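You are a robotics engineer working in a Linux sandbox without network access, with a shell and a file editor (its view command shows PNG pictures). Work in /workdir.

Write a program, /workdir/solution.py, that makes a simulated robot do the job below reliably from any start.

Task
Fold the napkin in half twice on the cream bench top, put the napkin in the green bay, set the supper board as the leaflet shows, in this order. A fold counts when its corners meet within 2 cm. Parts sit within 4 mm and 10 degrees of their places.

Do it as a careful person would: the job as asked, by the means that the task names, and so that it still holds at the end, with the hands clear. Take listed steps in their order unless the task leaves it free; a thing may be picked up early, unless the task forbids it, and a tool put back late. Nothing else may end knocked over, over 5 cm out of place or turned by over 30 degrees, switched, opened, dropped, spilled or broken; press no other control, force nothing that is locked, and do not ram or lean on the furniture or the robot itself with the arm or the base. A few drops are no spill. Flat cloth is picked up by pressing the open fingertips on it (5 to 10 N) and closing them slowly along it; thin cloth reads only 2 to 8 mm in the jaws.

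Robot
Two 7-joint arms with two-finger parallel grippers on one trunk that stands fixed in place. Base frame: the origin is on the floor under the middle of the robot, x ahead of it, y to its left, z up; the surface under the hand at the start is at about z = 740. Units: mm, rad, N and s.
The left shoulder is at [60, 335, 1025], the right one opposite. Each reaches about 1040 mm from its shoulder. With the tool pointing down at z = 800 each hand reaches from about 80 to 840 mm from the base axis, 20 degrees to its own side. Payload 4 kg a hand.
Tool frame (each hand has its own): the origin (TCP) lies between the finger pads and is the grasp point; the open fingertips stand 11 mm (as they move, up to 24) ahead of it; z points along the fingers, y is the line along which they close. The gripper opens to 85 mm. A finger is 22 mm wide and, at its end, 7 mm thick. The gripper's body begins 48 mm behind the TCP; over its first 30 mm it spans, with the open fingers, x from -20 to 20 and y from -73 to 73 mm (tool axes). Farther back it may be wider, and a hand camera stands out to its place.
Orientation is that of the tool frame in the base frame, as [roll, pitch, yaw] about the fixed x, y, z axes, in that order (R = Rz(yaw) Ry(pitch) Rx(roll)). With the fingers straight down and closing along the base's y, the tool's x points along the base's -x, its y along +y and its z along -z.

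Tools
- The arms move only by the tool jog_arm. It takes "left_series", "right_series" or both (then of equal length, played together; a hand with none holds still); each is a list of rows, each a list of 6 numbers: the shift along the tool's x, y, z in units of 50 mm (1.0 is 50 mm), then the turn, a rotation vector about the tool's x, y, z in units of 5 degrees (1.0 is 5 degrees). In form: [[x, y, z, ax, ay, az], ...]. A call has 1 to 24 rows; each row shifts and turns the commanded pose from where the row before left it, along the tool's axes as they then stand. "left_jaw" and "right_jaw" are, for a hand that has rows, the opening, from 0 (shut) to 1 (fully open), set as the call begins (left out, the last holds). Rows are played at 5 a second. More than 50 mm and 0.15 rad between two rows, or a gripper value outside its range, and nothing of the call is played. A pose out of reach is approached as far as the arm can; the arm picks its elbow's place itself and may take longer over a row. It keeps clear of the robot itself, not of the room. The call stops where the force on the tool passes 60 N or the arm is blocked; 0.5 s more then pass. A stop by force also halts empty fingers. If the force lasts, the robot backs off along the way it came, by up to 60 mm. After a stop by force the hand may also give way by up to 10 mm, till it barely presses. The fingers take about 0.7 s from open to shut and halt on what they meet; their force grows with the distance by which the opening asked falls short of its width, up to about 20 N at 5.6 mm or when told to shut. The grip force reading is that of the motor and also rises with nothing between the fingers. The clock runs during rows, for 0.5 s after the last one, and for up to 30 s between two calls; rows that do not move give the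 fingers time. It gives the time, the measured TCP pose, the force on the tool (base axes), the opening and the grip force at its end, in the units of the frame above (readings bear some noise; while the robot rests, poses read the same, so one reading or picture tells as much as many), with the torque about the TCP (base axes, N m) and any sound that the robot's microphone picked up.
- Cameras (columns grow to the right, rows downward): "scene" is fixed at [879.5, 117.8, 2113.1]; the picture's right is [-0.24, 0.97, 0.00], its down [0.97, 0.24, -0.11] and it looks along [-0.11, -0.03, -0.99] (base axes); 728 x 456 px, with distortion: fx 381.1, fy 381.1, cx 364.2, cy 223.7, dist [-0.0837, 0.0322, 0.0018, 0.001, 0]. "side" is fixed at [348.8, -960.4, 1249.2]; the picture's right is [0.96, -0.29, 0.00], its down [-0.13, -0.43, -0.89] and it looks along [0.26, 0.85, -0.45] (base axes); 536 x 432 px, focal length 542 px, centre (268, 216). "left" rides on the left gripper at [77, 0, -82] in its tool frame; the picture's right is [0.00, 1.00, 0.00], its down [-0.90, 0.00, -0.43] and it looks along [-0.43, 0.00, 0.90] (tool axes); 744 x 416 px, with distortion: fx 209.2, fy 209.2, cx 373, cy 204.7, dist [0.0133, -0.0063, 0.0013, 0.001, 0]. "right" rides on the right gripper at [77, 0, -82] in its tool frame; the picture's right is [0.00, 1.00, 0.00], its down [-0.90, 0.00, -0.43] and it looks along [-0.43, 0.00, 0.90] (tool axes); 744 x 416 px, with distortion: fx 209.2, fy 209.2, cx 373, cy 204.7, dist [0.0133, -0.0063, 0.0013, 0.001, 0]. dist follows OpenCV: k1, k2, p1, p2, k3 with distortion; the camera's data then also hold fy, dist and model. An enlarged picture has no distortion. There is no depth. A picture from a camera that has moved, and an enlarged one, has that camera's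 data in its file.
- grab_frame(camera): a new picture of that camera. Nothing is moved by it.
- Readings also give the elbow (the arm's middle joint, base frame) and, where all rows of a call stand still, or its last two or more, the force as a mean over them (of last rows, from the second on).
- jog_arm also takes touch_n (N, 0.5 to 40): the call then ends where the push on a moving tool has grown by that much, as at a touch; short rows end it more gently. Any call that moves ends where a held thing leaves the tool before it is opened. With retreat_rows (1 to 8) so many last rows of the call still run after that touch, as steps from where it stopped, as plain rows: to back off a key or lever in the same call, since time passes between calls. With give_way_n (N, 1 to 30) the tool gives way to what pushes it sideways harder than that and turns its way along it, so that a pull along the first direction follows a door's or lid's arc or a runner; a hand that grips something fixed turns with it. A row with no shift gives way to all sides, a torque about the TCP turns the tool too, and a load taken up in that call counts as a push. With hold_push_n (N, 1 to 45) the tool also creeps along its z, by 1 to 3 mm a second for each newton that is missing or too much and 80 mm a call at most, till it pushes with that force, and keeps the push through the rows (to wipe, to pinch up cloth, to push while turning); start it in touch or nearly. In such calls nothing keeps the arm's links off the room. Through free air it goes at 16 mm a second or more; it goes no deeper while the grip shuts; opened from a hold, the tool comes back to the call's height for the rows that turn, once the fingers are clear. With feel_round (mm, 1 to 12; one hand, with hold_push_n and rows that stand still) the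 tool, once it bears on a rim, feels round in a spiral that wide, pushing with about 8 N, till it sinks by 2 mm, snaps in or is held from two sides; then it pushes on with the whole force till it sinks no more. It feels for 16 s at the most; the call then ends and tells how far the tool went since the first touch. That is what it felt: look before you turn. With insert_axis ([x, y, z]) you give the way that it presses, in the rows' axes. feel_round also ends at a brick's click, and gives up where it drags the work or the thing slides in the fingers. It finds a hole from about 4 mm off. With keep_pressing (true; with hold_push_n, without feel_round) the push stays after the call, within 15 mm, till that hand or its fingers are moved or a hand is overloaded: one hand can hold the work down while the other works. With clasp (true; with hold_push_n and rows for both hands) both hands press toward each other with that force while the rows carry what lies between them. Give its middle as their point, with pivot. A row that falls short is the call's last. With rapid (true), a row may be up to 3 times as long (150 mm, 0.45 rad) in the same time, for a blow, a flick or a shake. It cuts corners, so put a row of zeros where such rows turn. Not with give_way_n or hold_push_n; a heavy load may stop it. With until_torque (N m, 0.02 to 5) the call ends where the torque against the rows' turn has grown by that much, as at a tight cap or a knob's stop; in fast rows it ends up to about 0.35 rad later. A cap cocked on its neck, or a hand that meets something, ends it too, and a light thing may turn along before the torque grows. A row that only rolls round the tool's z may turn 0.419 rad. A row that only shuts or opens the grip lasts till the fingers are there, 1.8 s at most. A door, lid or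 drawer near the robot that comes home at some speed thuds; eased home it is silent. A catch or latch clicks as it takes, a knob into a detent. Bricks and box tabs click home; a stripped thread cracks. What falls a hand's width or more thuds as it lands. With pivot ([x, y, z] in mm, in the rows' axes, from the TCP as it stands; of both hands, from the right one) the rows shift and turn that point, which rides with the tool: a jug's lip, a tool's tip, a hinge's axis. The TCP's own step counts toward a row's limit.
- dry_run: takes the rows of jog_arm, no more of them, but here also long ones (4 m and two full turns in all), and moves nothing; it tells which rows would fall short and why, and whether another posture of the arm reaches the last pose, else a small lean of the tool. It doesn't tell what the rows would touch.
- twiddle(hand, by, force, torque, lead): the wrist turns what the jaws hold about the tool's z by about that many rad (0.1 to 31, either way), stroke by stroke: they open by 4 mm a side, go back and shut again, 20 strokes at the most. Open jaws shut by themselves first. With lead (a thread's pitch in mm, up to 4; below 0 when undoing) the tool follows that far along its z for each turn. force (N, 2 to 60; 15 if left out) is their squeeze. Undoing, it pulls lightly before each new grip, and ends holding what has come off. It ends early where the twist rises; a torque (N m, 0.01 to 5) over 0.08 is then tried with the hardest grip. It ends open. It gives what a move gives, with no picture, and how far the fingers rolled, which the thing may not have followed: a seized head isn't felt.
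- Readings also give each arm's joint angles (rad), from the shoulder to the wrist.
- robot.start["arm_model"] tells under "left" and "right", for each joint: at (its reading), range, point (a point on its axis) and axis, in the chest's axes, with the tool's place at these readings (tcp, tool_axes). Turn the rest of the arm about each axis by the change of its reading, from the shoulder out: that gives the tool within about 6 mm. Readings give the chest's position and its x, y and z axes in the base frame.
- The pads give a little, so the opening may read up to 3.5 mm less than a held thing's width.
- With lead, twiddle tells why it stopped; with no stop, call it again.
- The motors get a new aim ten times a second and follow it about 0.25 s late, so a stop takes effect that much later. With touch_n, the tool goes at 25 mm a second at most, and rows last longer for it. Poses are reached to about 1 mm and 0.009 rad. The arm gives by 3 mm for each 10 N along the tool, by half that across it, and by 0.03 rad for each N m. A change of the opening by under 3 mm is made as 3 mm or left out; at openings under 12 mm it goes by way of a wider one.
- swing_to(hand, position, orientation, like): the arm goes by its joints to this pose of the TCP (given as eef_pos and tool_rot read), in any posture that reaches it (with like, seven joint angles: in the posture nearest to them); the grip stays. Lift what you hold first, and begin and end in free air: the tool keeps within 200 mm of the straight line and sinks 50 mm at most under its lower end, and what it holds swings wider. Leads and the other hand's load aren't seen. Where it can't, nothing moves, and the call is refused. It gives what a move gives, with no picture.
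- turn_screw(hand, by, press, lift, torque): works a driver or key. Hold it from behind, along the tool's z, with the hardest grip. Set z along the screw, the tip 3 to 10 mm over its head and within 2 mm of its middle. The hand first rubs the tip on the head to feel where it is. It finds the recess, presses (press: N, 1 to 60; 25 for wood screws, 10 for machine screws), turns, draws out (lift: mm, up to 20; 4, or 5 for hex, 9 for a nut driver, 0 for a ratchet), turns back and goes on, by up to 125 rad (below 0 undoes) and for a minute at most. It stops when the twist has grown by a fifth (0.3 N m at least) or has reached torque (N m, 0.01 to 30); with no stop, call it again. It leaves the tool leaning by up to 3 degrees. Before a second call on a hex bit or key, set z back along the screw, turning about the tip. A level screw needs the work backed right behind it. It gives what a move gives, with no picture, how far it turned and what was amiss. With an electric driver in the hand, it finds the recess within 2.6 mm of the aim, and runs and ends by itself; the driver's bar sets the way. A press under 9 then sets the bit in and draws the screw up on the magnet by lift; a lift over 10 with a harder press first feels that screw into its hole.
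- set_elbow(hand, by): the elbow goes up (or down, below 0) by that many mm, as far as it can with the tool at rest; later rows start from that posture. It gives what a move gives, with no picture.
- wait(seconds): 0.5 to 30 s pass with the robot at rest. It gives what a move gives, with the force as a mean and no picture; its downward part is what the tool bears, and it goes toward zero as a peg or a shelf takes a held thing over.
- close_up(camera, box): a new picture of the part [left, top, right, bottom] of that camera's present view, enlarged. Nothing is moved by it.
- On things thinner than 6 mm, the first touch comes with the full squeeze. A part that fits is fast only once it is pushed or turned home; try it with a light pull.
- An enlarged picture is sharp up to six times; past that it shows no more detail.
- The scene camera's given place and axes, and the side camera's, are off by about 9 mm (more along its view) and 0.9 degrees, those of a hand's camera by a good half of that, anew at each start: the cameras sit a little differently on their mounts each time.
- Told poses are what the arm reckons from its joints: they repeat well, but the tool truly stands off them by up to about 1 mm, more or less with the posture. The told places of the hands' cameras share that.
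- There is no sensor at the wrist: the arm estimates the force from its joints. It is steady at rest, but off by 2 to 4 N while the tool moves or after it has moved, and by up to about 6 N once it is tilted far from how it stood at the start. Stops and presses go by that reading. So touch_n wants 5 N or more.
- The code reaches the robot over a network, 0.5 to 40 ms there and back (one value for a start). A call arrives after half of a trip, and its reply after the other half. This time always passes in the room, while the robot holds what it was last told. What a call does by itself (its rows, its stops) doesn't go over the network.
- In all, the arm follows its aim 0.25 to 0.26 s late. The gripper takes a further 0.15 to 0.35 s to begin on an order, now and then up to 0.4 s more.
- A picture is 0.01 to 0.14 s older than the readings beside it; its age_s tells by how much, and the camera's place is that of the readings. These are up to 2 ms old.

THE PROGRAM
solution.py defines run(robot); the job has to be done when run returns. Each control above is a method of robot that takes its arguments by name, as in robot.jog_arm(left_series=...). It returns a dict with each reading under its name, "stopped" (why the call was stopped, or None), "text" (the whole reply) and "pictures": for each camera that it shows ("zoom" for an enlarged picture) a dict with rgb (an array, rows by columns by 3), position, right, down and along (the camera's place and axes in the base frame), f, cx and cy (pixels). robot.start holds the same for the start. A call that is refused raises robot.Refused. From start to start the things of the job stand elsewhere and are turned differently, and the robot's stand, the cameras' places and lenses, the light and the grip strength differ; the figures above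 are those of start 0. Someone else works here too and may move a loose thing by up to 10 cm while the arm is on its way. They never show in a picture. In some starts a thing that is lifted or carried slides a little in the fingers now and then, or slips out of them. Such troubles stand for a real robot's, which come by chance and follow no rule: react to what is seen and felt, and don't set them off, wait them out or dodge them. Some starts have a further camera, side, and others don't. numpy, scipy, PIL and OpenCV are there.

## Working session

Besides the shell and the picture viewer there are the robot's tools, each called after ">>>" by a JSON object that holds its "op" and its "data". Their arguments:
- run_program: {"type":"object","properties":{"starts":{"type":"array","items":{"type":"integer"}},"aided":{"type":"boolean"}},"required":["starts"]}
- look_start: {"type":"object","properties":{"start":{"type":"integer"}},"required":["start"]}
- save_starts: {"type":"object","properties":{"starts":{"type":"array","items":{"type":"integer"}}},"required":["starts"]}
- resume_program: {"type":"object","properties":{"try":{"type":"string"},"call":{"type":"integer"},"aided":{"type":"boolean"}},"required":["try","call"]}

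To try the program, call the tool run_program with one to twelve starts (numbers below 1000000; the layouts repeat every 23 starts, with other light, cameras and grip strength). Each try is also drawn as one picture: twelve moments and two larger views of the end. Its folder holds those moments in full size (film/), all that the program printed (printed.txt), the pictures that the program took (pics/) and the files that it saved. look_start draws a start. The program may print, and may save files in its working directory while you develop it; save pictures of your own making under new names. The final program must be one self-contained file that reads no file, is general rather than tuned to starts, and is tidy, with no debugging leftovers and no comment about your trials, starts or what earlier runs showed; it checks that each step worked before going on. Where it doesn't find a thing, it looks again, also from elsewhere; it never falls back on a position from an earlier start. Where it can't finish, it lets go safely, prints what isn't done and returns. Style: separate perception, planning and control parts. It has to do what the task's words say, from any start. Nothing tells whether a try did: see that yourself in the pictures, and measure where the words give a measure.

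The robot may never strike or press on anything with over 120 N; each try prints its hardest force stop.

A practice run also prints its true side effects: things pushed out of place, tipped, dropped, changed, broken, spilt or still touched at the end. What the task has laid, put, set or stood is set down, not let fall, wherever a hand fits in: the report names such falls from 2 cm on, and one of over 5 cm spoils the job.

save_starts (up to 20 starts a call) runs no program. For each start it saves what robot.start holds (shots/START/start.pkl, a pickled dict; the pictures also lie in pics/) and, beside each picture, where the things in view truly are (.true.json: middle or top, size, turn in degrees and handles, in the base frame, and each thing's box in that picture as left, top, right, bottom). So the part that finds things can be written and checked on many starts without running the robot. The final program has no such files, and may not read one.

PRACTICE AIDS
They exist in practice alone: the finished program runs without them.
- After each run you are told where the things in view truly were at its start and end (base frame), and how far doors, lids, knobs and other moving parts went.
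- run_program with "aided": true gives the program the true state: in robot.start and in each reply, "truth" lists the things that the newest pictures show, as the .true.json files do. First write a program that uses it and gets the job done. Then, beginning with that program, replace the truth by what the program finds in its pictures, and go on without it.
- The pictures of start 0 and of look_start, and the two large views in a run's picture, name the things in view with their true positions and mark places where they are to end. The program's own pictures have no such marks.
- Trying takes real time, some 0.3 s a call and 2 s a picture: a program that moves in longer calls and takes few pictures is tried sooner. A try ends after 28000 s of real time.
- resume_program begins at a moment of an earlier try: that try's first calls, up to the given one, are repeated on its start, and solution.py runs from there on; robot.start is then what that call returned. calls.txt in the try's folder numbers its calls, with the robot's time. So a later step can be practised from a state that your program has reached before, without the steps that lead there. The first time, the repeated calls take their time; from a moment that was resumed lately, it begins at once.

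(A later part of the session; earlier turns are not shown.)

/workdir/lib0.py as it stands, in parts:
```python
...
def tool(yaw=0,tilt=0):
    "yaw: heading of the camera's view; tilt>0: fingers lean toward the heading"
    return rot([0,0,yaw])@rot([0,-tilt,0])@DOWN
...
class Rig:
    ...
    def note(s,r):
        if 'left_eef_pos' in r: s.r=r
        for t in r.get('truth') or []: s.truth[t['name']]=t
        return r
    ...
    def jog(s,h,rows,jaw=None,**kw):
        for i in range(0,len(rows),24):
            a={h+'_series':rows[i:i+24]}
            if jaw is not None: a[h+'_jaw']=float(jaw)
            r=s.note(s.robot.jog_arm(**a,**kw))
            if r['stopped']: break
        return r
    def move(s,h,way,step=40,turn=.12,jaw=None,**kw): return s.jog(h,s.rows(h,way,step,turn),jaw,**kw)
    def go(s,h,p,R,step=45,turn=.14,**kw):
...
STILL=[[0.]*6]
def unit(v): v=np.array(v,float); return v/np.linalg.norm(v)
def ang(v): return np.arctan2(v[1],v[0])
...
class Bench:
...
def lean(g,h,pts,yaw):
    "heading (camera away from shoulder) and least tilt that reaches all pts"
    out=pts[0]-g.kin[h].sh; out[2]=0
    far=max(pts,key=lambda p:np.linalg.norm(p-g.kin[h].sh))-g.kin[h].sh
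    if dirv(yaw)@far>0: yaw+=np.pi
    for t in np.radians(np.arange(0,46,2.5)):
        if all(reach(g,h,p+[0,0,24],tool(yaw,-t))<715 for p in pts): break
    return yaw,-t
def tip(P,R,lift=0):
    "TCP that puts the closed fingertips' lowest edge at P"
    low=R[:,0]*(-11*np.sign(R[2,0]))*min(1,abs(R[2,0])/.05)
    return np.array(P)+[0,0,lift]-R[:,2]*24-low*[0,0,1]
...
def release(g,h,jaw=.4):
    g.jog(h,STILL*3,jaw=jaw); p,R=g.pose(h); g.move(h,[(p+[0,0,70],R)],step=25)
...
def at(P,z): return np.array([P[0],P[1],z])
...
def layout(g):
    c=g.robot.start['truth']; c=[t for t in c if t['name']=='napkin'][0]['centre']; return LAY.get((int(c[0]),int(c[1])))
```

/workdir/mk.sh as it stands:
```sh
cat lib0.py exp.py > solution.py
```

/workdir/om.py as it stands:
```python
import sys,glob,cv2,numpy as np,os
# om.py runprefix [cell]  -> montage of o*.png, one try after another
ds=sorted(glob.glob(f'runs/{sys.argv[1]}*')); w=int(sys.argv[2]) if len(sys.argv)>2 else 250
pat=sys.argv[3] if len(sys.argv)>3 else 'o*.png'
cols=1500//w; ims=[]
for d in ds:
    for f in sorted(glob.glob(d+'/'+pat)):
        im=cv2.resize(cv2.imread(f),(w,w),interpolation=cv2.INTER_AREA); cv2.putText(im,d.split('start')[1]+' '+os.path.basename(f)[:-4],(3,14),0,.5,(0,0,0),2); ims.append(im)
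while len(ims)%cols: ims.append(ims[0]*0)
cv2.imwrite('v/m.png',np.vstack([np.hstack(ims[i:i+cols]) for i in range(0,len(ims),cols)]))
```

>>> {"op": "run_program", "data": {"starts": [3,9,16,2,10,22,8,12], "aided": true}}

```text
start 3: the program ran to its end; ended at 21 s after 12 calls; force stops 0; side effects: none; picture: runs/009_start3/film.png
truly, at the start (base frame, mm): napkin middle [642.0, 238.0, 754.0], its own corners [[662.0, 276.0, 741.0], [729.0, 235.0, 741.0], [664.0, 151.0, 741.0], [513.0, 302.0, 741.0]], 36% lying open; cream bench top top [840.0, -20.0, 740.0], turned -90.0 degrees; green bay top [730.0, -90.0, 752.0], turned -90.0 degrees; milk bottle middle [767.0, -539.0, 786.0], turned 11.0 degrees; candle holder middle [565.0, 82.0, 757.0], turned 68.0 degrees; clementine middle [542.0, -185.0, 760.0], turned -102.0 degrees; mince pie middle [561.0, -258.0, 751.0], turned -92.0 degrees; mince pie middle [555.0, -371.0, 751.0], turned -87.0 degrees; candle middle [657.0, -518.0, 766.0], turned 120.0 degrees; candle ring middle [580.0, -13.0, 744.0], turned -16.0 degrees; carrot middle [715.0, -464.0, 749.0], turned 7.0 degrees; candle rest middle [555.0, -440.0, 748.0], turned -90.0 degrees; supper board middle [730.0, -190.0, 753.0], turned -90.0 degrees
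truly, at the end (base frame, mm): napkin middle [605.0, 320.0, 758.0], its own corners [[556.0, 314.0, 741.0], [683.0, 277.0, 742.0], [632.0, 319.0, 744.0], [485.0, 405.0, 741.0]], 23% lying open; cream bench top top [840.0, -20.0, 740.0], turned -90.0 degrees; green bay top [730.0, -90.0, 752.0], turned -90.0 degrees; milk bottle middle [767.0, -539.0, 786.0], turned 11.0 degrees; candle holder middle [565.0, 82.0, 757.0], turned 68.0 degrees; clementine middle [542.0, -185.0, 760.0], turned -102.0 degrees; mince pie middle [561.0, -258.0, 751.0], turned -92.0 degrees; mince pie middle [555.0, -371.0, 751.0], turned -87.0 degrees; candle middle [657.0, -518.0, 766.0], turned 120.0 degrees; candle ring middle [580.0, -13.0, 744.0], turned -16.0 degrees; carrot middle [715.0, -464.0, 749.0], turned 7.0 degrees; candle rest middle [555.0, -440.0, 748.0], turned -90.0 degrees; supper board middle [730.0, -190.0, 753.0], turned -90.0 degrees
lay
   pinch 9.8 1.7 26.4 tilt 0
   nap [[-284, 334, 1], [-157, 297, 2], [-208, 339, 4], [-355, 425, 1]] 803.0 0.23
real 64.12092185020447

start 9: the program ran to its end; ended at 26 s after 12 calls; force stops 0; side effects: none; picture: runs/009_start9/film.png
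truly, at the start (base frame, mm): napkin middle [692.0, 393.0, 757.0], its own corners [[718.0, 434.0, 741.0], [776.0, 372.0, 752.0], [712.0, 326.0, 741.0], [578.0, 474.0, 741.0]], 32% lying open; cream bench top top [840.0, 130.0, 740.0], turned -90.0 degrees; green bay top [730.0, 60.0, 752.0], turned -90.0 degrees; milk bottle middle [576.0, -398.0, 786.0], turned -138.0 degrees; candle holder middle [544.0, 67.0, 757.0], turned -37.0 degrees; clementine middle [568.0, -17.0, 760.0], turned -148.0 degrees; mince pie middle [576.0, -121.0, 751.0], turned 172.0 degrees; mince pie middle [695.0, -391.0, 751.0], turned -126.0 degrees; candle middle [843.0, -342.0, 766.0], turned 44.0 degrees; candle ring middle [605.0, 215.0, 744.0], turned 100.0 degrees; carrot middle [681.0, -294.0, 749.0], turned 10.0 degrees; candle rest middle [555.0, -290.0, 748.0], turned -90.0 degrees; supper board middle [730.0, -40.0, 753.0], turned -90.0 degrees
truly, at the end (base frame, mm): napkin middle [691.0, 395.0, 756.0], its own corners [[718.0, 434.0, 741.0], [776.0, 372.0, 752.0], [712.0, 326.0, 741.0], [580.0, 480.0, 750.0]], 32% lying open; cream bench top top [840.0, 130.0, 740.0], turned -90.0 degrees; green bay top [730.0, 60.0, 752.0], turned -90.0 degrees; milk bottle middle [576.0, -398.0, 786.0], turned -138.0 degrees; candle holder middle [544.0, 67.0, 757.0], turned -37.0 degrees; clementine middle [568.0, -17.0, 760.0], turned -148.0 degrees; mince pie middle [576.0, -121.0, 751.0], turned 172.0 degrees; mince pie middle [695.0, -391.0, 751.0], turned -126.0 degrees; candle middle [843.0, -342.0, 766.0], turned 44.0 degrees; candle ring middle [605.0, 215.0, 744.0], turned 100.0 degrees; carrot middle [681.0, -294.0, 749.0], turned 10.0 degrees; candle rest middle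 [555.0, -290.0, 748.0], turned -90.0 degrees
lay
   pinch 14.4 0.0 1.6 tilt 0
   nap [[-122, 304, 1], [-64, 242, 12], [-128, 196, 1], [-260, 350, 10]] 791.0 0.32
real 64.29664635658264

start 16: the program ran to its end; ended at 26 s after 13 calls; force stops 0; side effects: none; picture: runs/009_start16/film.png
truly, at the start (base frame, mm): napkin middle [653.0, 305.0, 755.0], its own corners [[686.0, 340.0, 740.0], [725.0, 260.0, 745.0], [661.0, 202.0, 741.0], [544.0, 399.0, 741.0]], 34% lying open; cream bench top top [840.0, 30.0, 740.0], turned -90.0 degrees; green bay top [730.0, -40.0, 752.0], turned -90.0 degrees; milk bottle middle [809.0, -423.0, 786.0], turned -115.0 degrees; candle holder middle [572.0, 5.0, 757.0], turned 126.0 degrees; clementine middle [555.0, -91.0, 760.0], turned -69.0 degrees; mince pie middle [566.0, -188.0, 751.0], turned 15.0 degrees; mince pie middle [564.0, -297.0, 751.0], turned -47.0 degrees; candle middle [573.0, -398.0, 766.0], turned 118.0 degrees; candle ring middle [577.0, 83.0, 744.0], turned 88.0 degrees; carrot middle [697.0, -406.0, 749.0], turned 31.0 degrees; candle rest middle [597.0, -418.0, 748.0], turned -116.0 degrees; supper board middle [730.0, -140.0, 753.0], turned -90.0 degrees
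truly, at the end (base frame, mm): napkin middle [623.0, 335.0, 754.0], its own corners [[679.0, 339.0, 740.0], [729.0, 272.0, 745.0], [471.0, 278.0, 742.0], [572.0, 434.0, 741.0]], 36% lying open; cream bench top top [840.0, 30.0, 740.0], turned -90.0 degrees; green bay top [730.0, -40.0, 752.0], turned -90.0 degrees; milk bottle middle [809.0, -423.0, 786.0], turned -115.0 degrees; candle holder middle [572.0, 5.0, 757.0], turned 126.0 degrees; clementine middle [555.0, -91.0, 760.0], turned -69.0 degrees; mince pie middle [566.0, -188.0, 751.0], turned 15.0 degrees; mince pie middle [564.0, -297.0, 751.0], turned -47.0 degrees; candle middle [573.0, -398.0, 766.0], turned 118.0 degrees; candle ring middle [577.0, 83.0, 744.0], turned 88.0 degrees; carrot middle [697.0, -406.0, 749.0], turned 31.0 degrees; candle rest middle [597.0, -418.0, 748.0], turned -116.0 degrees; supper board middle [730.0, -140.0, 753.0], turned -90.0 degrees
layrev
   pinch 14.0 2.0 3.7 tilt 0
   nap [[-161, 309, 0], [-111, 242, 5], [-369, 248, 2], [-268, 404, 1]] 788.0 0.36
real 76.90834498405457

start 2: the program ran to its end; ended at 26 s after 13 calls; force stops 0; side effects: none; picture: runs/009_start2/film.png
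truly, at the start (base frame, mm): napkin middle [653.0, 288.0, 755.0], its own corners [[676.0, 315.0, 741.0], [737.0, 261.0, 741.0], [672.0, 187.0, 741.0], [540.0, 365.0, 741.0]], 32% lying open; cream bench top top [840.0, 30.0, 740.0], turned -90.0 degrees; green bay top [730.0, -40.0, 752.0], turned -90.0 degrees; milk bottle middle [766.0, -468.0, 786.0], turned -176.0 degrees; candle holder middle [545.0, -58.0, 757.0], turned -55.0 degrees; clementine middle [576.0, 104.0, 760.0], turned 109.0 degrees; mince pie middle [565.0, -148.0, 751.0], turned -52.0 degrees; mince pie middle [569.0, -241.0, 751.0], turned -81.0 degrees; candle middle [594.0, -491.0, 766.0], turned 140.0 degrees; candle ring middle [688.0, 112.0, 744.0], turned -69.0 degrees; carrot middle [694.0, -386.0, 749.0], turned -1.0 degrees; candle rest middle [555.0, -390.0, 748.0], turned -90.0 degrees; supper board middle [730.0, -140.0, 753.0], turned -90.0 degrees
truly, at the end (base frame, mm): napkin middle [652.0, 289.0, 756.0], its own corners [[676.0, 315.0, 741.0], [737.0, 261.0, 741.0], [672.0, 187.0, 741.0], [541.0, 374.0, 743.0]], 33% lying open; cream bench top top [840.0, 30.0, 740.0], turned -90.0 degrees; green bay top [730.0, -40.0, 752.0], turned -90.0 degrees; milk bottle middle [766.0, -468.0, 786.0], turned -176.0 degrees; candle holder middle [545.0, -58.0, 757.0], turned -55.0 degrees; clementine middle [576.0, 104.0, 760.0], turned 109.0 degrees; mince pie middle [565.0, -148.0, 751.0], turned -52.0 degrees; mince pie middle [569.0, -241.0, 751.0], turned -81.0 degrees; candle middle [594.0, -491.0, 766.0], turned 140.0 degrees; candle ring middle [688.0, 112.0, 744.0], turned -69.0 degrees; carrot middle [694.0, -386.0, 749.0], turned -1.0 degrees; candle rest middle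 [555.0, -390.0, 748.0], turned -90.0 degrees; supper board middle [730.0, -140.0, 753.0], turned -90.0 degrees
layrev
   pinch 14.0 0.0 1.1 tilt 0
   nap [[-164, 285, 1], [-103, 231, 1], [-168, 157, 1], [-299, 344, 3]] 789.0 0.33
real 50.944313764572144

start 10: the program ran to its end; ended at 42 s after 22 calls; force stops 0; side effects: none; picture: runs/009_start10/film.png
truly, at the start (base frame, mm): napkin middle [674.0, 239.0, 755.0], its own corners [[711.0, 274.0, 741.0], [757.0, 208.0, 752.0], [683.0, 139.0, 741.0], [564.0, 319.0, 741.0]], 35% lying open; cream bench top top [840.0, 30.0, 740.0], turned -90.0 degrees; green bay top [762.0, -252.0, 752.0], turned 93.0 degrees; milk bottle middle [644.0, -483.0, 786.0], turned -134.0 degrees; candle holder middle [562.0, -15.0, 757.0], turned -120.0 degrees; clementine middle [575.0, -113.0, 760.0], turned -84.0 degrees; mince pie middle [586.0, -213.0, 751.0], turned -72.0 degrees; mince pie middle [574.0, -307.0, 751.0], turned -66.0 degrees; candle middle [839.0, -455.0, 766.0], turned 6.0 degrees; candle ring middle [534.0, 66.0, 744.0], turned 114.0 degrees; carrot middle [667.0, -416.0, 749.0], turned -1.0 degrees; candle rest middle [555.0, -390.0, 748.0], turned -90.0 degrees
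truly, at the end (base frame, mm): napkin middle [672.0, 236.0, 753.0], its own corners [[712.0, 275.0, 741.0], [759.0, 210.0, 749.0], [684.0, 140.0, 741.0], [558.0, 321.0, 743.0]], 36% lying open; cream bench top top [840.0, 30.0, 740.0], turned -90.0 degrees; green bay top [762.0, -252.0, 752.0], turned 93.0 degrees; milk bottle middle [644.0, -483.0, 786.0], turned -134.0 degrees; candle holder middle [562.0, -15.0, 757.0], turned -120.0 degrees; clementine middle [575.0, -113.0, 760.0], turned -84.0 degrees; mince pie middle [586.0, -213.0, 751.0], turned -72.0 degrees; mince pie middle [574.0, -307.0, 751.0], turned -66.0 degrees; candle middle [839.0, -455.0, 766.0], turned 6.0 degrees; candle ring middle [534.0, 66.0, 744.0], turned 114.0 degrees; carrot middle [667.0, -416.0, 749.0], turned -1.0 degrees; candle rest middle [555.0, -390.0, 748.0], turned -90.0 degrees
turn
   pinch 14.2 0.0 2.1 tilt 0
   nap [[-129, 244, 1], [-83, 178, 12], [-156, 109, 1], [-279, 294, 3]] 788.0 0.36
depth 111.09705673715675
   pinch 32.3 0.0 20.4 tilt 0
   nap [[-128, 245, 1], [-81, 180, 9], [-156, 110, 1], [-282, 291, 3]] 783.0 0.36
real 87.96315622329712

start 22: the program ran to its end; ended at 41 s after 22 calls; force stops 0; side effects: none; picture: runs/009_start22/film.png
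truly, at the start (base frame, mm): napkin middle [679.0, 279.0, 755.0], its own corners [[693.0, 316.0, 741.0], [759.0, 264.0, 741.0], [729.0, 183.0, 741.0], [563.0, 349.0, 741.0]], 32% lying open; cream bench top top [840.0, 30.0, 740.0], turned -90.0 degrees; green bay top [730.0, -40.0, 752.0], turned -90.0 degrees; milk bottle middle [807.0, -398.0, 786.0], turned 10.0 degrees; candle holder middle [546.0, 18.0, 757.0], turned -20.0 degrees; clementine middle [564.0, -260.0, 760.0], turned 80.0 degrees; mince pie middle [555.0, -170.0, 751.0], turned -174.0 degrees; mince pie middle [547.0, -462.0, 751.0], turned 96.0 degrees; candle middle [886.0, -457.0, 766.0], turned 94.0 degrees; candle ring middle [577.0, 118.0, 744.0], turned 115.0 degrees; carrot middle [708.0, -403.0, 749.0], turned -2.0 degrees; candle rest middle [555.0, -390.0, 748.0], turned -90.0 degrees; supper board middle [730.0, -140.0, 753.0], turned -90.0 degrees
truly, at the end (base frame, mm): napkin middle [655.0, 411.0, 752.0], its own corners [[708.0, 434.0, 745.0], [740.0, 324.0, 743.0], [501.0, 404.0, 742.0], [744.0, 462.0, 763.0]], 38% lying open; cream bench top top [840.0, 30.0, 740.0], turned -90.0 degrees; green bay top [730.0, -40.0, 752.0], turned -90.0 degrees; milk bottle middle [807.0, -398.0, 786.0], turned 10.0 degrees; candle holder middle [546.0, 18.0, 757.0], turned -20.0 degrees; clementine middle [564.0, -260.0, 760.0], turned 80.0 degrees; mince pie middle [555.0, -170.0, 751.0], turned -174.0 degrees; mince pie middle [547.0, -462.0, 751.0], turned 96.0 degrees; candle middle [886.0, -457.0, 766.0], turned 94.0 degrees; candle ring middle [577.0, 118.0, 744.0], turned 115.0 degrees; carrot middle [708.0, -403.0, 749.0], turned -2.0 degrees; candle rest middle [555.0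, -390.0, 748.0], turned -90.0 degrees; supper board middle [730.0, -140.0, 753.0], turned -90.0 degrees
turn
   pinch 14.1 2.2 9.3 tilt 0
   nap [[-130, 329, 1], [-117, 254, 1], [-338, 373, 2], [-161, 572, 5]] 793.0 0.53
depth 113.86490718967059
   pinch 32.2 1.1 40.5 tilt 5
   nap [[-132, 404, 5], [-100, 294, 3], [-339, 374, 2], [-96, 432, 23]] 783.0 0.38
real 148.4127025604248

start 8: the program ran to its end; ended at 49 s after 22 calls; force stops 0; side effects: none; picture: runs/009_start8/film.png
truly, at the start (base frame, mm): napkin middle [660.0, 403.0, 755.0], its own corners [[689.0, 443.0, 741.0], [745.0, 377.0, 743.0], [669.0, 308.0, 741.0], [543.0, 480.0, 741.0]], 37% lying open; cream bench top top [840.0, 130.0, 740.0], turned -90.0 degrees; green bay top [730.0, 60.0, 752.0], turned -90.0 degrees; milk bottle middle [545.0, -205.0, 786.0], turned 152.0 degrees; candle holder middle [557.0, 162.0, 757.0], turned -35.0 degrees; clementine middle [516.0, -15.0, 760.0], turned 139.0 degrees; mince pie middle [545.0, -128.0, 751.0], turned -96.0 degrees; mince pie middle [637.0, -373.0, 751.0], turned 87.0 degrees; candle middle [595.0, 33.0, 766.0], turned 41.0 degrees; candle ring middle [528.0, 69.0, 744.0], turned 59.0 degrees; carrot middle [674.0, -282.0, 749.0], turned -3.0 degrees; candle rest middle [555.0, -290.0, 748.0], turned -90.0 degrees; supper board middle [730.0, -40.0, 753.0], turned -90.0 degrees
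truly, at the end (base frame, mm): napkin middle [549.0, 549.0, 737.0], its own corners [[668.0, 499.0, 741.0], [487.0, 381.0, 675.0], [494.0, 579.0, 757.0], [606.0, 752.0, 741.0]], 59% lying open; cream bench top top [840.0, 130.0, 740.0], turned -90.0 degrees; green bay top [730.0, 60.0, 752.0], turned -90.0 degrees; milk bottle middle [545.0, -205.0, 786.0], turned 152.0 degrees; candle holder middle [557.0, 162.0, 757.0], turned -35.0 degrees; clementine middle [516.0, -15.0, 760.0], turned 139.0 degrees; mince pie middle [545.0, -128.0, 751.0], turned -96.0 degrees; mince pie middle [637.0, -373.0, 751.0], turned 87.0 degrees; candle middle [595.0, 33.0, 766.0], turned 41.0 degrees; candle ring middle [528.0, 69.0, 744.0], turned 59.0 degrees; carrot middle [674.0, -282.0, 749.0], turned -3.0 degrees; candle rest middle [555.0, -290.0, 748.0], turned -90.0 degrees; supper board middle [730.0, -40.0, 753.0], turned -90.0 degrees
pull2
   pinch 14.5 1.9 7.5 tilt 45
   nap [[-130, 327, 1], [-154, 200, 1], [-324, 444, 1], [-62, 550, 1]] 798.0 0.57
   pinch 36.8 2.3 10.0 tilt 0
   nap [[-172, 369, 1], [-353, 251, -65], [-346, 449, 17], [-234, 622, 1]] 771.0 0.59
real 163.0033655166626

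start 12: the program ran to its end; ended at 43 s after 22 calls; force stops 0; side effects: none; picture: runs/009_start12/film.png
truly, at the start (base frame, mm): napkin middle [661.0, 313.0, 756.0], its own corners [[699.0, 333.0, 741.0], [721.0, 259.0, 745.0], [661.0, 201.0, 741.0], [578.0, 415.0, 741.0]], 32% lying open; cream bench top top [840.0, 30.0, 740.0], turned -90.0 degrees; green bay top [730.0, -40.0, 752.0], turned -90.0 degrees; milk bottle middle [887.0, -368.0, 786.0], turned 152.0 degrees; candle holder middle [542.0, -38.0, 757.0], turned 69.0 degrees; clementine middle [566.0, -192.0, 760.0], turned -112.0 degrees; mince pie middle [614.0, -462.0, 751.0], turned 16.0 degrees; mince pie middle [557.0, -276.0, 751.0], turned -27.0 degrees; candle middle [800.0, -379.0, 766.0], turned -31.0 degrees; candle ring middle [537.0, 49.0, 744.0], turned 36.0 degrees; carrot middle [656.0, -388.0, 749.0], turned 1.0 degrees; candle rest middle [555.0, -390.0, 748.0], turned -90.0 degrees; supper board middle [730.0, -140.0, 753.0], turned -90.0 degrees
truly, at the end (base frame, mm): napkin middle [569.0, 490.0, 739.0], its own corners [[729.0, 387.0, 744.0], [488.0, 363.0, 669.0], [482.0, 467.0, 749.0], [658.0, 673.0, 764.0]], 55% lying open; cream bench top top [840.0, 30.0, 740.0], turned -90.0 degrees; green bay top [730.0, -40.0, 752.0], turned -90.0 degrees; milk bottle middle [887.0, -368.0, 786.0], turned 152.0 degrees; candle holder middle [542.0, -38.0, 757.0], turned 69.0 degrees; clementine middle [566.0, -192.0, 760.0], turned -112.0 degrees; mince pie middle [614.0, -462.0, 751.0], turned 16.0 degrees; mince pie middle [557.0, -276.0, 751.0], turned -27.0 degrees; candle middle [800.0, -379.0, 766.0], turned -31.0 degrees; candle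 ring middle [537.0, 49.0, 744.0], turned 36.0 degrees; carrot middle [656.0, -388.0, 749.0], turned 1.0 degrees; candle rest middle [555.0, -390.0, 748.0], turned -90.0 degrees; supper board middle [730.0, -140.0, 753.0], turned -90.0 degrees
pull2
   pinch 10.4 1.2 41.9 tilt 45
   nap [[-121, 318, 1], [-184, 223, 1], [-301, 512, 2], [-5, 585, 1]] 773.0 0.71
   pinch 31.1 2.0 27.2 tilt 0
   nap [[-111, 357, 4], [-352, 333, -71], [-358, 437, 9], [-182, 643, 24]] 768.0 0.55
real 123.46456480026245
```

```bash
cd /workdir; python3 om.py 009 370
```

```text
(no output)
```

View /workdir/v/m.png

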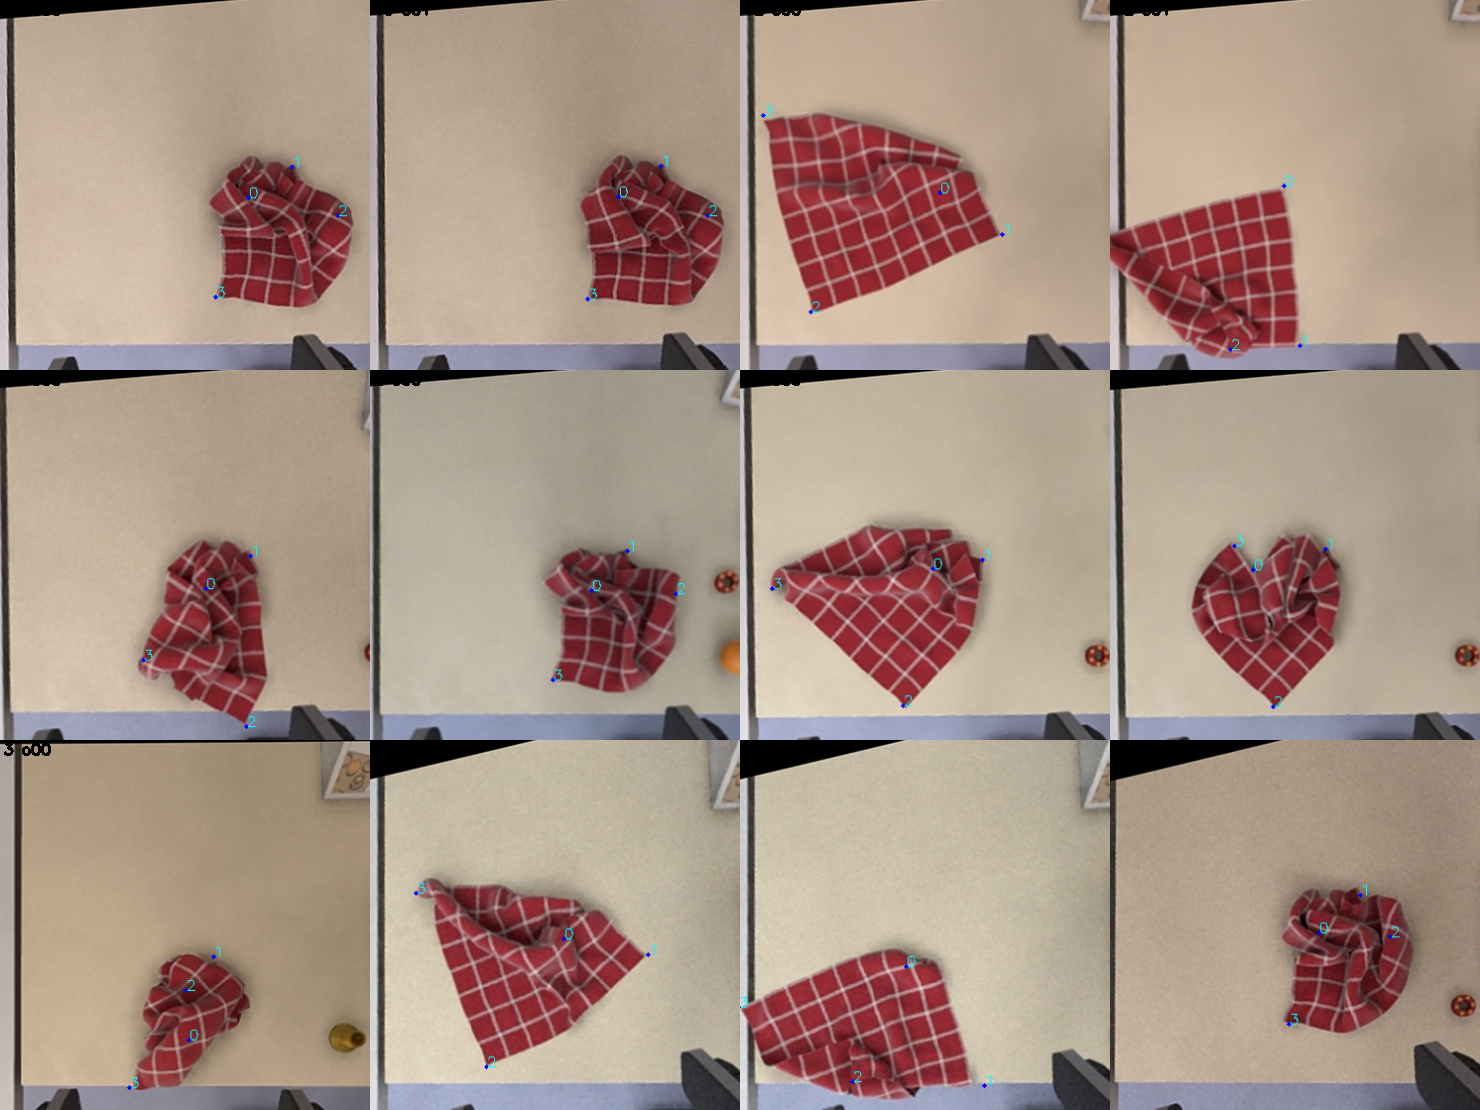

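```bash
cd /workdir; cat > exp.py <<'E'
def run(robot):
    g=Rig(robot); h='left'; t0=time.time(); B=Bench(g.truth['cream bench top']); k=layout(g)
    C=np.array(g.truth['napkin']['own_corners'])
    d=unit([.7,-.7,0]); n=0
    cfg={9:[(25,.45,7,0),(35,.45,7,0),(35,.45,5,1)],2:[(45,.7,7,0),(35,.45,10,0),(35,.3,7,0)],10:[(35,.45,7,1),(30,.3,5,1),(50,.8,6,1)]}[k]
    for ins,jaw,push,mode in cfg:
        C=np.array(g.truth['napkin']['own_corners'])
        P=at(C[3]+d*ins,740)
        yaw,t=lean(g,h,[P],ang(d)); R=tool(yaw,t)
        g.go(h,tip(P,R,50),R,jaw=jaw)
        g.move(h,[(tip(P,R,10),R)],step=20)
        g.move(h,[(tip(P,R,-12),R)],step=3,touch_n=5)
        S=lambda: (g.r['time'],round(g.r[h+'_eef_pos'][2],1),g.r[h+'_ft_force'][2],g.r[h+'_width'],g.r[h+'_grasp_force'])
        out=[(ins,jaw,push,mode)]
        def snap():
            nonlocal n
            z=g.note(robot.close_up(camera=h,box=[290,170,456,300]))['pictures']['zoom']['rgb']; H=z.shape[0]; W=z.shape[1]
            cv2.imwrite(f'o{n:02d}.png',z[:,(W-H)//2:(W+H)//2,::-1]); n+=1
        g.jog(h,STILL*3,hold_push_n=push); out.append(S()); snap()
        if mode==0:
            r=g.jog(h,STILL*3,jaw=0,hold_push_n=push); out.append(S())
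            if n==1: print([l for l in r['text'].split('\n') if not l.startswith(('left_','right_','chest','time'))])
        else:
            g.jog(h,STILL*6,jaw=0); out.append(S())
        snap()
        g.move(h,[(tip(P,R,8),R)],jaw=0); g.jog(h,STILL*3,jaw=0); out.append(S())
        g.move(h,[(tip(P,R,90),R)],step=25); out.append(S()); snap()
        g.move(h,[(tip(P,R,3),R)],step=25); release(g,h); snap()
        print(*out)
    print('real',time.time()-t0)
E
sh mk.sh
```

```text
(no output)
```

>>> {"op": "run_program", "data": {"starts": [9,2,10], "aided": true}}

```text
start 9: the program ran to its end; ended at 59 s after 45 calls; force stops 0; side effects: none; picture: runs/010_start9/film.png
truly, at the start (base frame, mm): napkin middle [692.0, 393.0, 757.0], its own corners [[718.0, 434.0, 741.0], [776.0, 372.0, 752.0], [712.0, 326.0, 741.0], [578.0, 474.0, 741.0]], 32% lying open; cream bench top top [840.0, 130.0, 740.0], turned -90.0 degrees; green bay top [730.0, 60.0, 752.0], turned -90.0 degrees; milk bottle middle [576.0, -398.0, 786.0], turned -138.0 degrees; candle holder middle [544.0, 67.0, 757.0], turned -37.0 degrees; clementine middle [568.0, -17.0, 760.0], turned -148.0 degrees; mince pie middle [576.0, -121.0, 751.0], turned 172.0 degrees; mince pie middle [695.0, -391.0, 751.0], turned -126.0 degrees; candle middle [843.0, -342.0, 766.0], turned 44.0 degrees; candle ring middle [605.0, 215.0, 744.0], turned 100.0 degrees; carrot middle [681.0, -294.0, 749.0], turned 10.0 degrees; candle rest middle [555.0, -290.0, 748.0], turned -90.0 degrees; supper board middle [730.0, -40.0, 753.0], turned -90.0 degrees
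truly, at the end (base frame, mm): napkin middle [671.0, 402.0, 755.0], its own corners [[718.0, 434.0, 741.0], [776.0, 373.0, 751.0], [668.0, 308.0, 742.0], [553.0, 486.0, 749.0]], 42% lying open; cream bench top top [840.0, 130.0, 740.0], turned -90.0 degrees; green bay top [730.0, 60.0, 752.0], turned -90.0 degrees; milk bottle middle [576.0, -398.0, 786.0], turned -138.0 degrees; candle holder middle [544.0, 67.0, 757.0], turned -37.0 degrees; clementine middle [568.0, -17.0, 760.0], turned -148.0 degrees; mince pie middle [576.0, -121.0, 751.0], turned 172.0 degrees; mince pie middle [695.0, -391.0, 751.0], turned -126.0 degrees; candle middle [843.0, -342.0, 766.0], turned 44.0 degrees; candle ring middle [605.0, 215.0, 744.0], turned 100.0 degrees; carrot middle [681.0, -294.0, 749.0], turned 10.0 degrees; candle rest middle [555.0, -290.0, 748.0], turned -90.0 degrees
["left joints allow a turn about the tool's z of: [2.793, -4.887]"]
(25, 0.45, 7, 0) (7.8, 763.7, 6.9, 38.5, 1.3) (13.8, 765.3, 6.9, 0.4, 1.8) (15.6, 766.5, -1.0, 0.0, 0.0) (16.9, 854.5, -0.9, 0.0, 0.1)
(35, 0.45, 7, 0) (26.2, 763.7, 8.0, 38.5, 1.4) (32.1, 765.4, 6.0, 1.4, 12.9) (34.0, 766.5, 0.5, 1.4, 12.0) (35.3, 853.8, -0.8, 1.4, 12.2)
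(35, 0.45, 5, 1) (44.6, 764.1, 6.3, 38.9, 0.8) (51.1, 765.8, 6.9, 2.2, 8.5) (53.0, 766.8, -0.9, 2.2, 8.5) (54.3, 854.3, -0.5, 2.2, 8.3)
real 245.7918107509613

start 2: the program ran to its end; ended at 55 s after 45 calls; force stops 0; side effects: none; picture: runs/010_start2/film.png
truly, at the start (base frame, mm): napkin middle [653.0, 288.0, 755.0], its own corners [[676.0, 315.0, 741.0], [737.0, 261.0, 741.0], [672.0, 187.0, 741.0], [540.0, 365.0, 741.0]], 32% lying open; cream bench top top [840.0, 30.0, 740.0], turned -90.0 degrees; green bay top [730.0, -40.0, 752.0], turned -90.0 degrees; milk bottle middle [766.0, -468.0, 786.0], turned -176.0 degrees; candle holder middle [545.0, -58.0, 757.0], turned -55.0 degrees; clementine middle [576.0, 104.0, 760.0], turned 109.0 degrees; mince pie middle [565.0, -148.0, 751.0], turned -52.0 degrees; mince pie middle [569.0, -241.0, 751.0], turned -81.0 degrees; candle middle [594.0, -491.0, 766.0], turned 140.0 degrees; candle ring middle [688.0, 112.0, 744.0], turned -69.0 degrees; carrot middle [694.0, -386.0, 749.0], turned -1.0 degrees; candle rest middle [555.0, -390.0, 748.0], turned -90.0 degrees; supper board middle [730.0, -140.0, 753.0], turned -90.0 degrees
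truly, at the end (base frame, mm): napkin middle [648.0, 297.0, 756.0], its own corners [[676.0, 315.0, 741.0], [737.0, 262.0, 741.0], [658.0, 176.0, 741.0], [557.0, 382.0, 741.0]], 33% lying open; cream bench top top [840.0, 30.0, 740.0], turned -90.0 degrees; green bay top [730.0, -40.0, 752.0], turned -90.0 degrees; milk bottle middle [766.0, -468.0, 786.0], turned -176.0 degrees; candle holder middle [545.0, -58.0, 757.0], turned -55.0 degrees; clementine middle [576.0, 104.0, 760.0], turned 109.0 degrees; mince pie middle [565.0, -148.0, 751.0], turned -52.0 degrees; mince pie middle [569.0, -241.0, 751.0], turned -81.0 degrees; candle middle [594.0, -491.0, 766.0], turned 140.0 degrees; candle ring middle [688.0, 112.0, 744.0], turned -69.0 degrees; carrot middle [694.0, -386.0, 749.0], turned -1.0 degrees; candle rest middle [555.0, -390.0, 748.0], turned -90.0 degrees; supper board middle [730.0, -140.0, 753.0], turned -90.0 degrees
["left joints allow a turn about the tool's z of: [3.142, -4.712]"]
(45, 0.7, 7, 0) (8.2, 760.0, 7.5, 60.0, 1.4) (11.2, 765.3, 7.9, 8.7, 16.9) (13.1, 767.5, -1.3, 8.7, 16.3) (14.4, 854.0, -1.0, 8.7, 16.4)
(35, 0.45, 10, 0) (23.5, 763.8, 10.2, 38.8, 1.0) (29.4, 765.7, 10.0, 6.1, 5.6) (31.8, 766.0, 1.3, 2.3, 19.3) (33.1, 852.9, -1.0, 1.9, 19.9)
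(35, 0.3, 7, 0) (42.2, 765.4, 7.0, 25.5, 0.8) (48.1, 765.7, 6.4, 2.3, 6.7) (49.9, 767.9, -1.8, 2.3, 6.9) (51.2, 853.7, -1.3, 2.3, 6.7)
real 252.77440762519836

start 10: the program ran to its end; ended at 53 s after 45 calls; force stops 0; side effects: none; picture: runs/010_start10/film.png
truly, at the start (base frame, mm): napkin middle [674.0, 239.0, 755.0], its own corners [[711.0, 274.0, 741.0], [757.0, 208.0, 752.0], [683.0, 139.0, 741.0], [564.0, 319.0, 741.0]], 35% lying open; cream bench top top [840.0, 30.0, 740.0], turned -90.0 degrees; green bay top [762.0, -252.0, 752.0], turned 93.0 degrees; milk bottle middle [644.0, -483.0, 786.0], turned -134.0 degrees; candle holder middle [562.0, -15.0, 757.0], turned -120.0 degrees; clementine middle [575.0, -113.0, 760.0], turned -84.0 degrees; mince pie middle [586.0, -213.0, 751.0], turned -72.0 degrees; mince pie middle [574.0, -307.0, 751.0], turned -66.0 degrees; candle middle [839.0, -455.0, 766.0], turned 6.0 degrees; candle ring middle [534.0, 66.0, 744.0], turned 114.0 degrees; carrot middle [667.0, -416.0, 749.0], turned -1.0 degrees; candle rest middle [555.0, -390.0, 748.0], turned -90.0 degrees
truly, at the end (base frame, mm): napkin middle [663.0, 252.0, 754.0], its own corners [[712.0, 274.0, 741.0], [758.0, 210.0, 752.0], [642.0, 136.0, 741.0], [584.0, 360.0, 741.0]], 38% lying open; cream bench top top [840.0, 30.0, 740.0], turned -90.0 degrees; green bay top [762.0, -252.0, 752.0], turned 93.0 degrees; milk bottle middle [644.0, -483.0, 786.0], turned -134.0 degrees; candle holder middle [562.0, -15.0, 757.0], turned -120.0 degrees; clementine middle [575.0, -113.0, 760.0], turned -84.0 degrees; mince pie middle [586.0, -213.0, 751.0], turned -72.0 degrees; mince pie middle [574.0, -307.0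, 751.0], turned -66.0 degrees; candle middle [839.0, -455.0, 766.0], turned 6.0 degrees; candle ring middle [534.0, 66.0, 744.0], turned 114.0 degrees; carrot middle [667.0, -416.0, 749.0], turned -1.0 degrees; candle rest middle [555.0, -390.0, 748.0], turned -90.0 degrees
(35, 0.45, 7, 1) (7.9, 763.9, 7.0, 38.4, 0.7) (11.1, 765.2, 8.3, 0.0, 23.2) (12.9, 767.1, -0.3, 0.0, 22.2) (14.2, 853.6, -1.8, 0.0, 22.8)
(30, 0.3, 5, 1) (23.2, 764.9, 5.8, 26.0, 0.7) (26.1, 765.4, 5.8, 1.5, 27.8) (28.0, 769.0, 1.4, 1.5, 27.4) (29.3, 854.4, -1.6, 1.5, 27.7)
(50, 0.8, 6, 1) (39.1, 757.9, 5.8, 69.2, 1.1) (45.6, 765.2, 15.4, 2.8, 10.0) (47.4, 765.4, 5.3, 2.4, 9.7) (48.7, 850.7, -1.7, 2.4, 9.6)
real 197.422682762146
```

```bash
cd /workdir; python3 om.py 010 187
```

```text
(no output)
```

View /workdir/v/m.png

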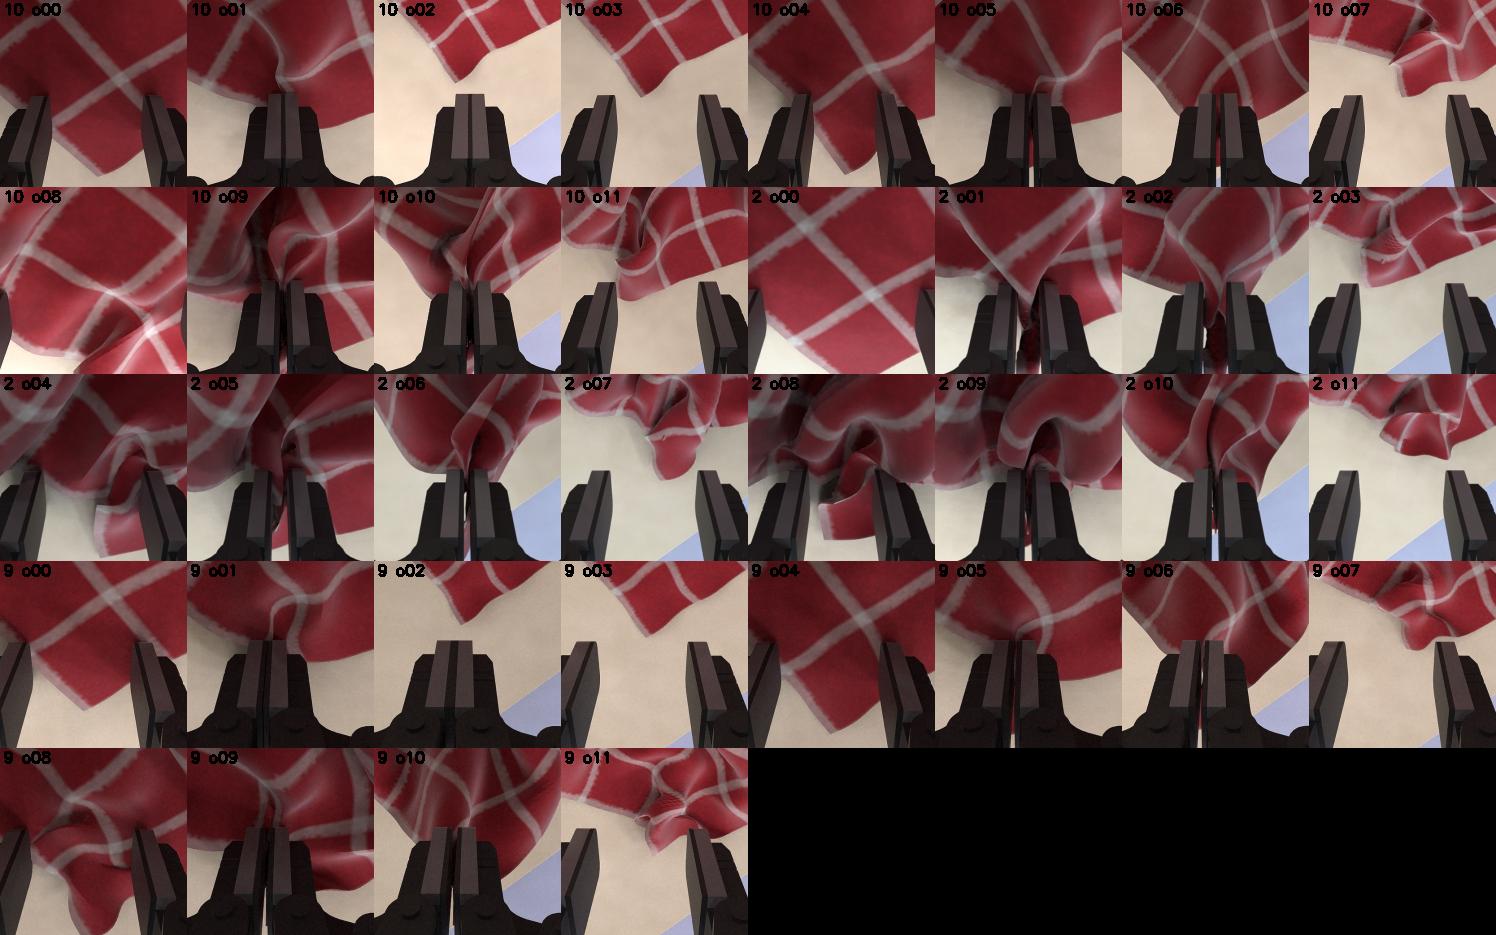

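```bash
cd /workdir
cat runs/009_start3/calls.txt | tr '\n' ';'; python3 - <<'E'
import cv2,glob,numpy as np
ims=[]
for s in (3,16):
    fs=sorted(glob.glob(f'/workdir/runs/009_start{s}/film/*.png'))[4:]
    for f in fs:
        im=cv2.imread(f); im=cv2.resize(im,(375,int(375*im.shape[0]/im.shape[1])),interpolation=cv2.INTER_AREA); cv2.putText(im,f.split('/')[-1],(3,14),0,.5,(0,0,255),1); ims.append(im)
print(cv2.imread(f).shape)
cv2.imwrite('/workdir/v/m.png',np.vstack([np.hstack(ims[i:i+4]) for i in range(0,16,4)]))
E
```

```text
1 4.0 s jog_arm;2 5.1 s jog_arm;3 7.0 s jog_arm;4 8.1 s jog_arm;5 9.8 s jog_arm;6 13.4 s jog_arm;7 14.5 s jog_arm;8 16.2 s jog_arm;9 16.9 s jog_arm;10 19.8 s jog_arm;11 20.5 s jog_arm;12 20.5 s grab_frame;(400, 640, 3)
```

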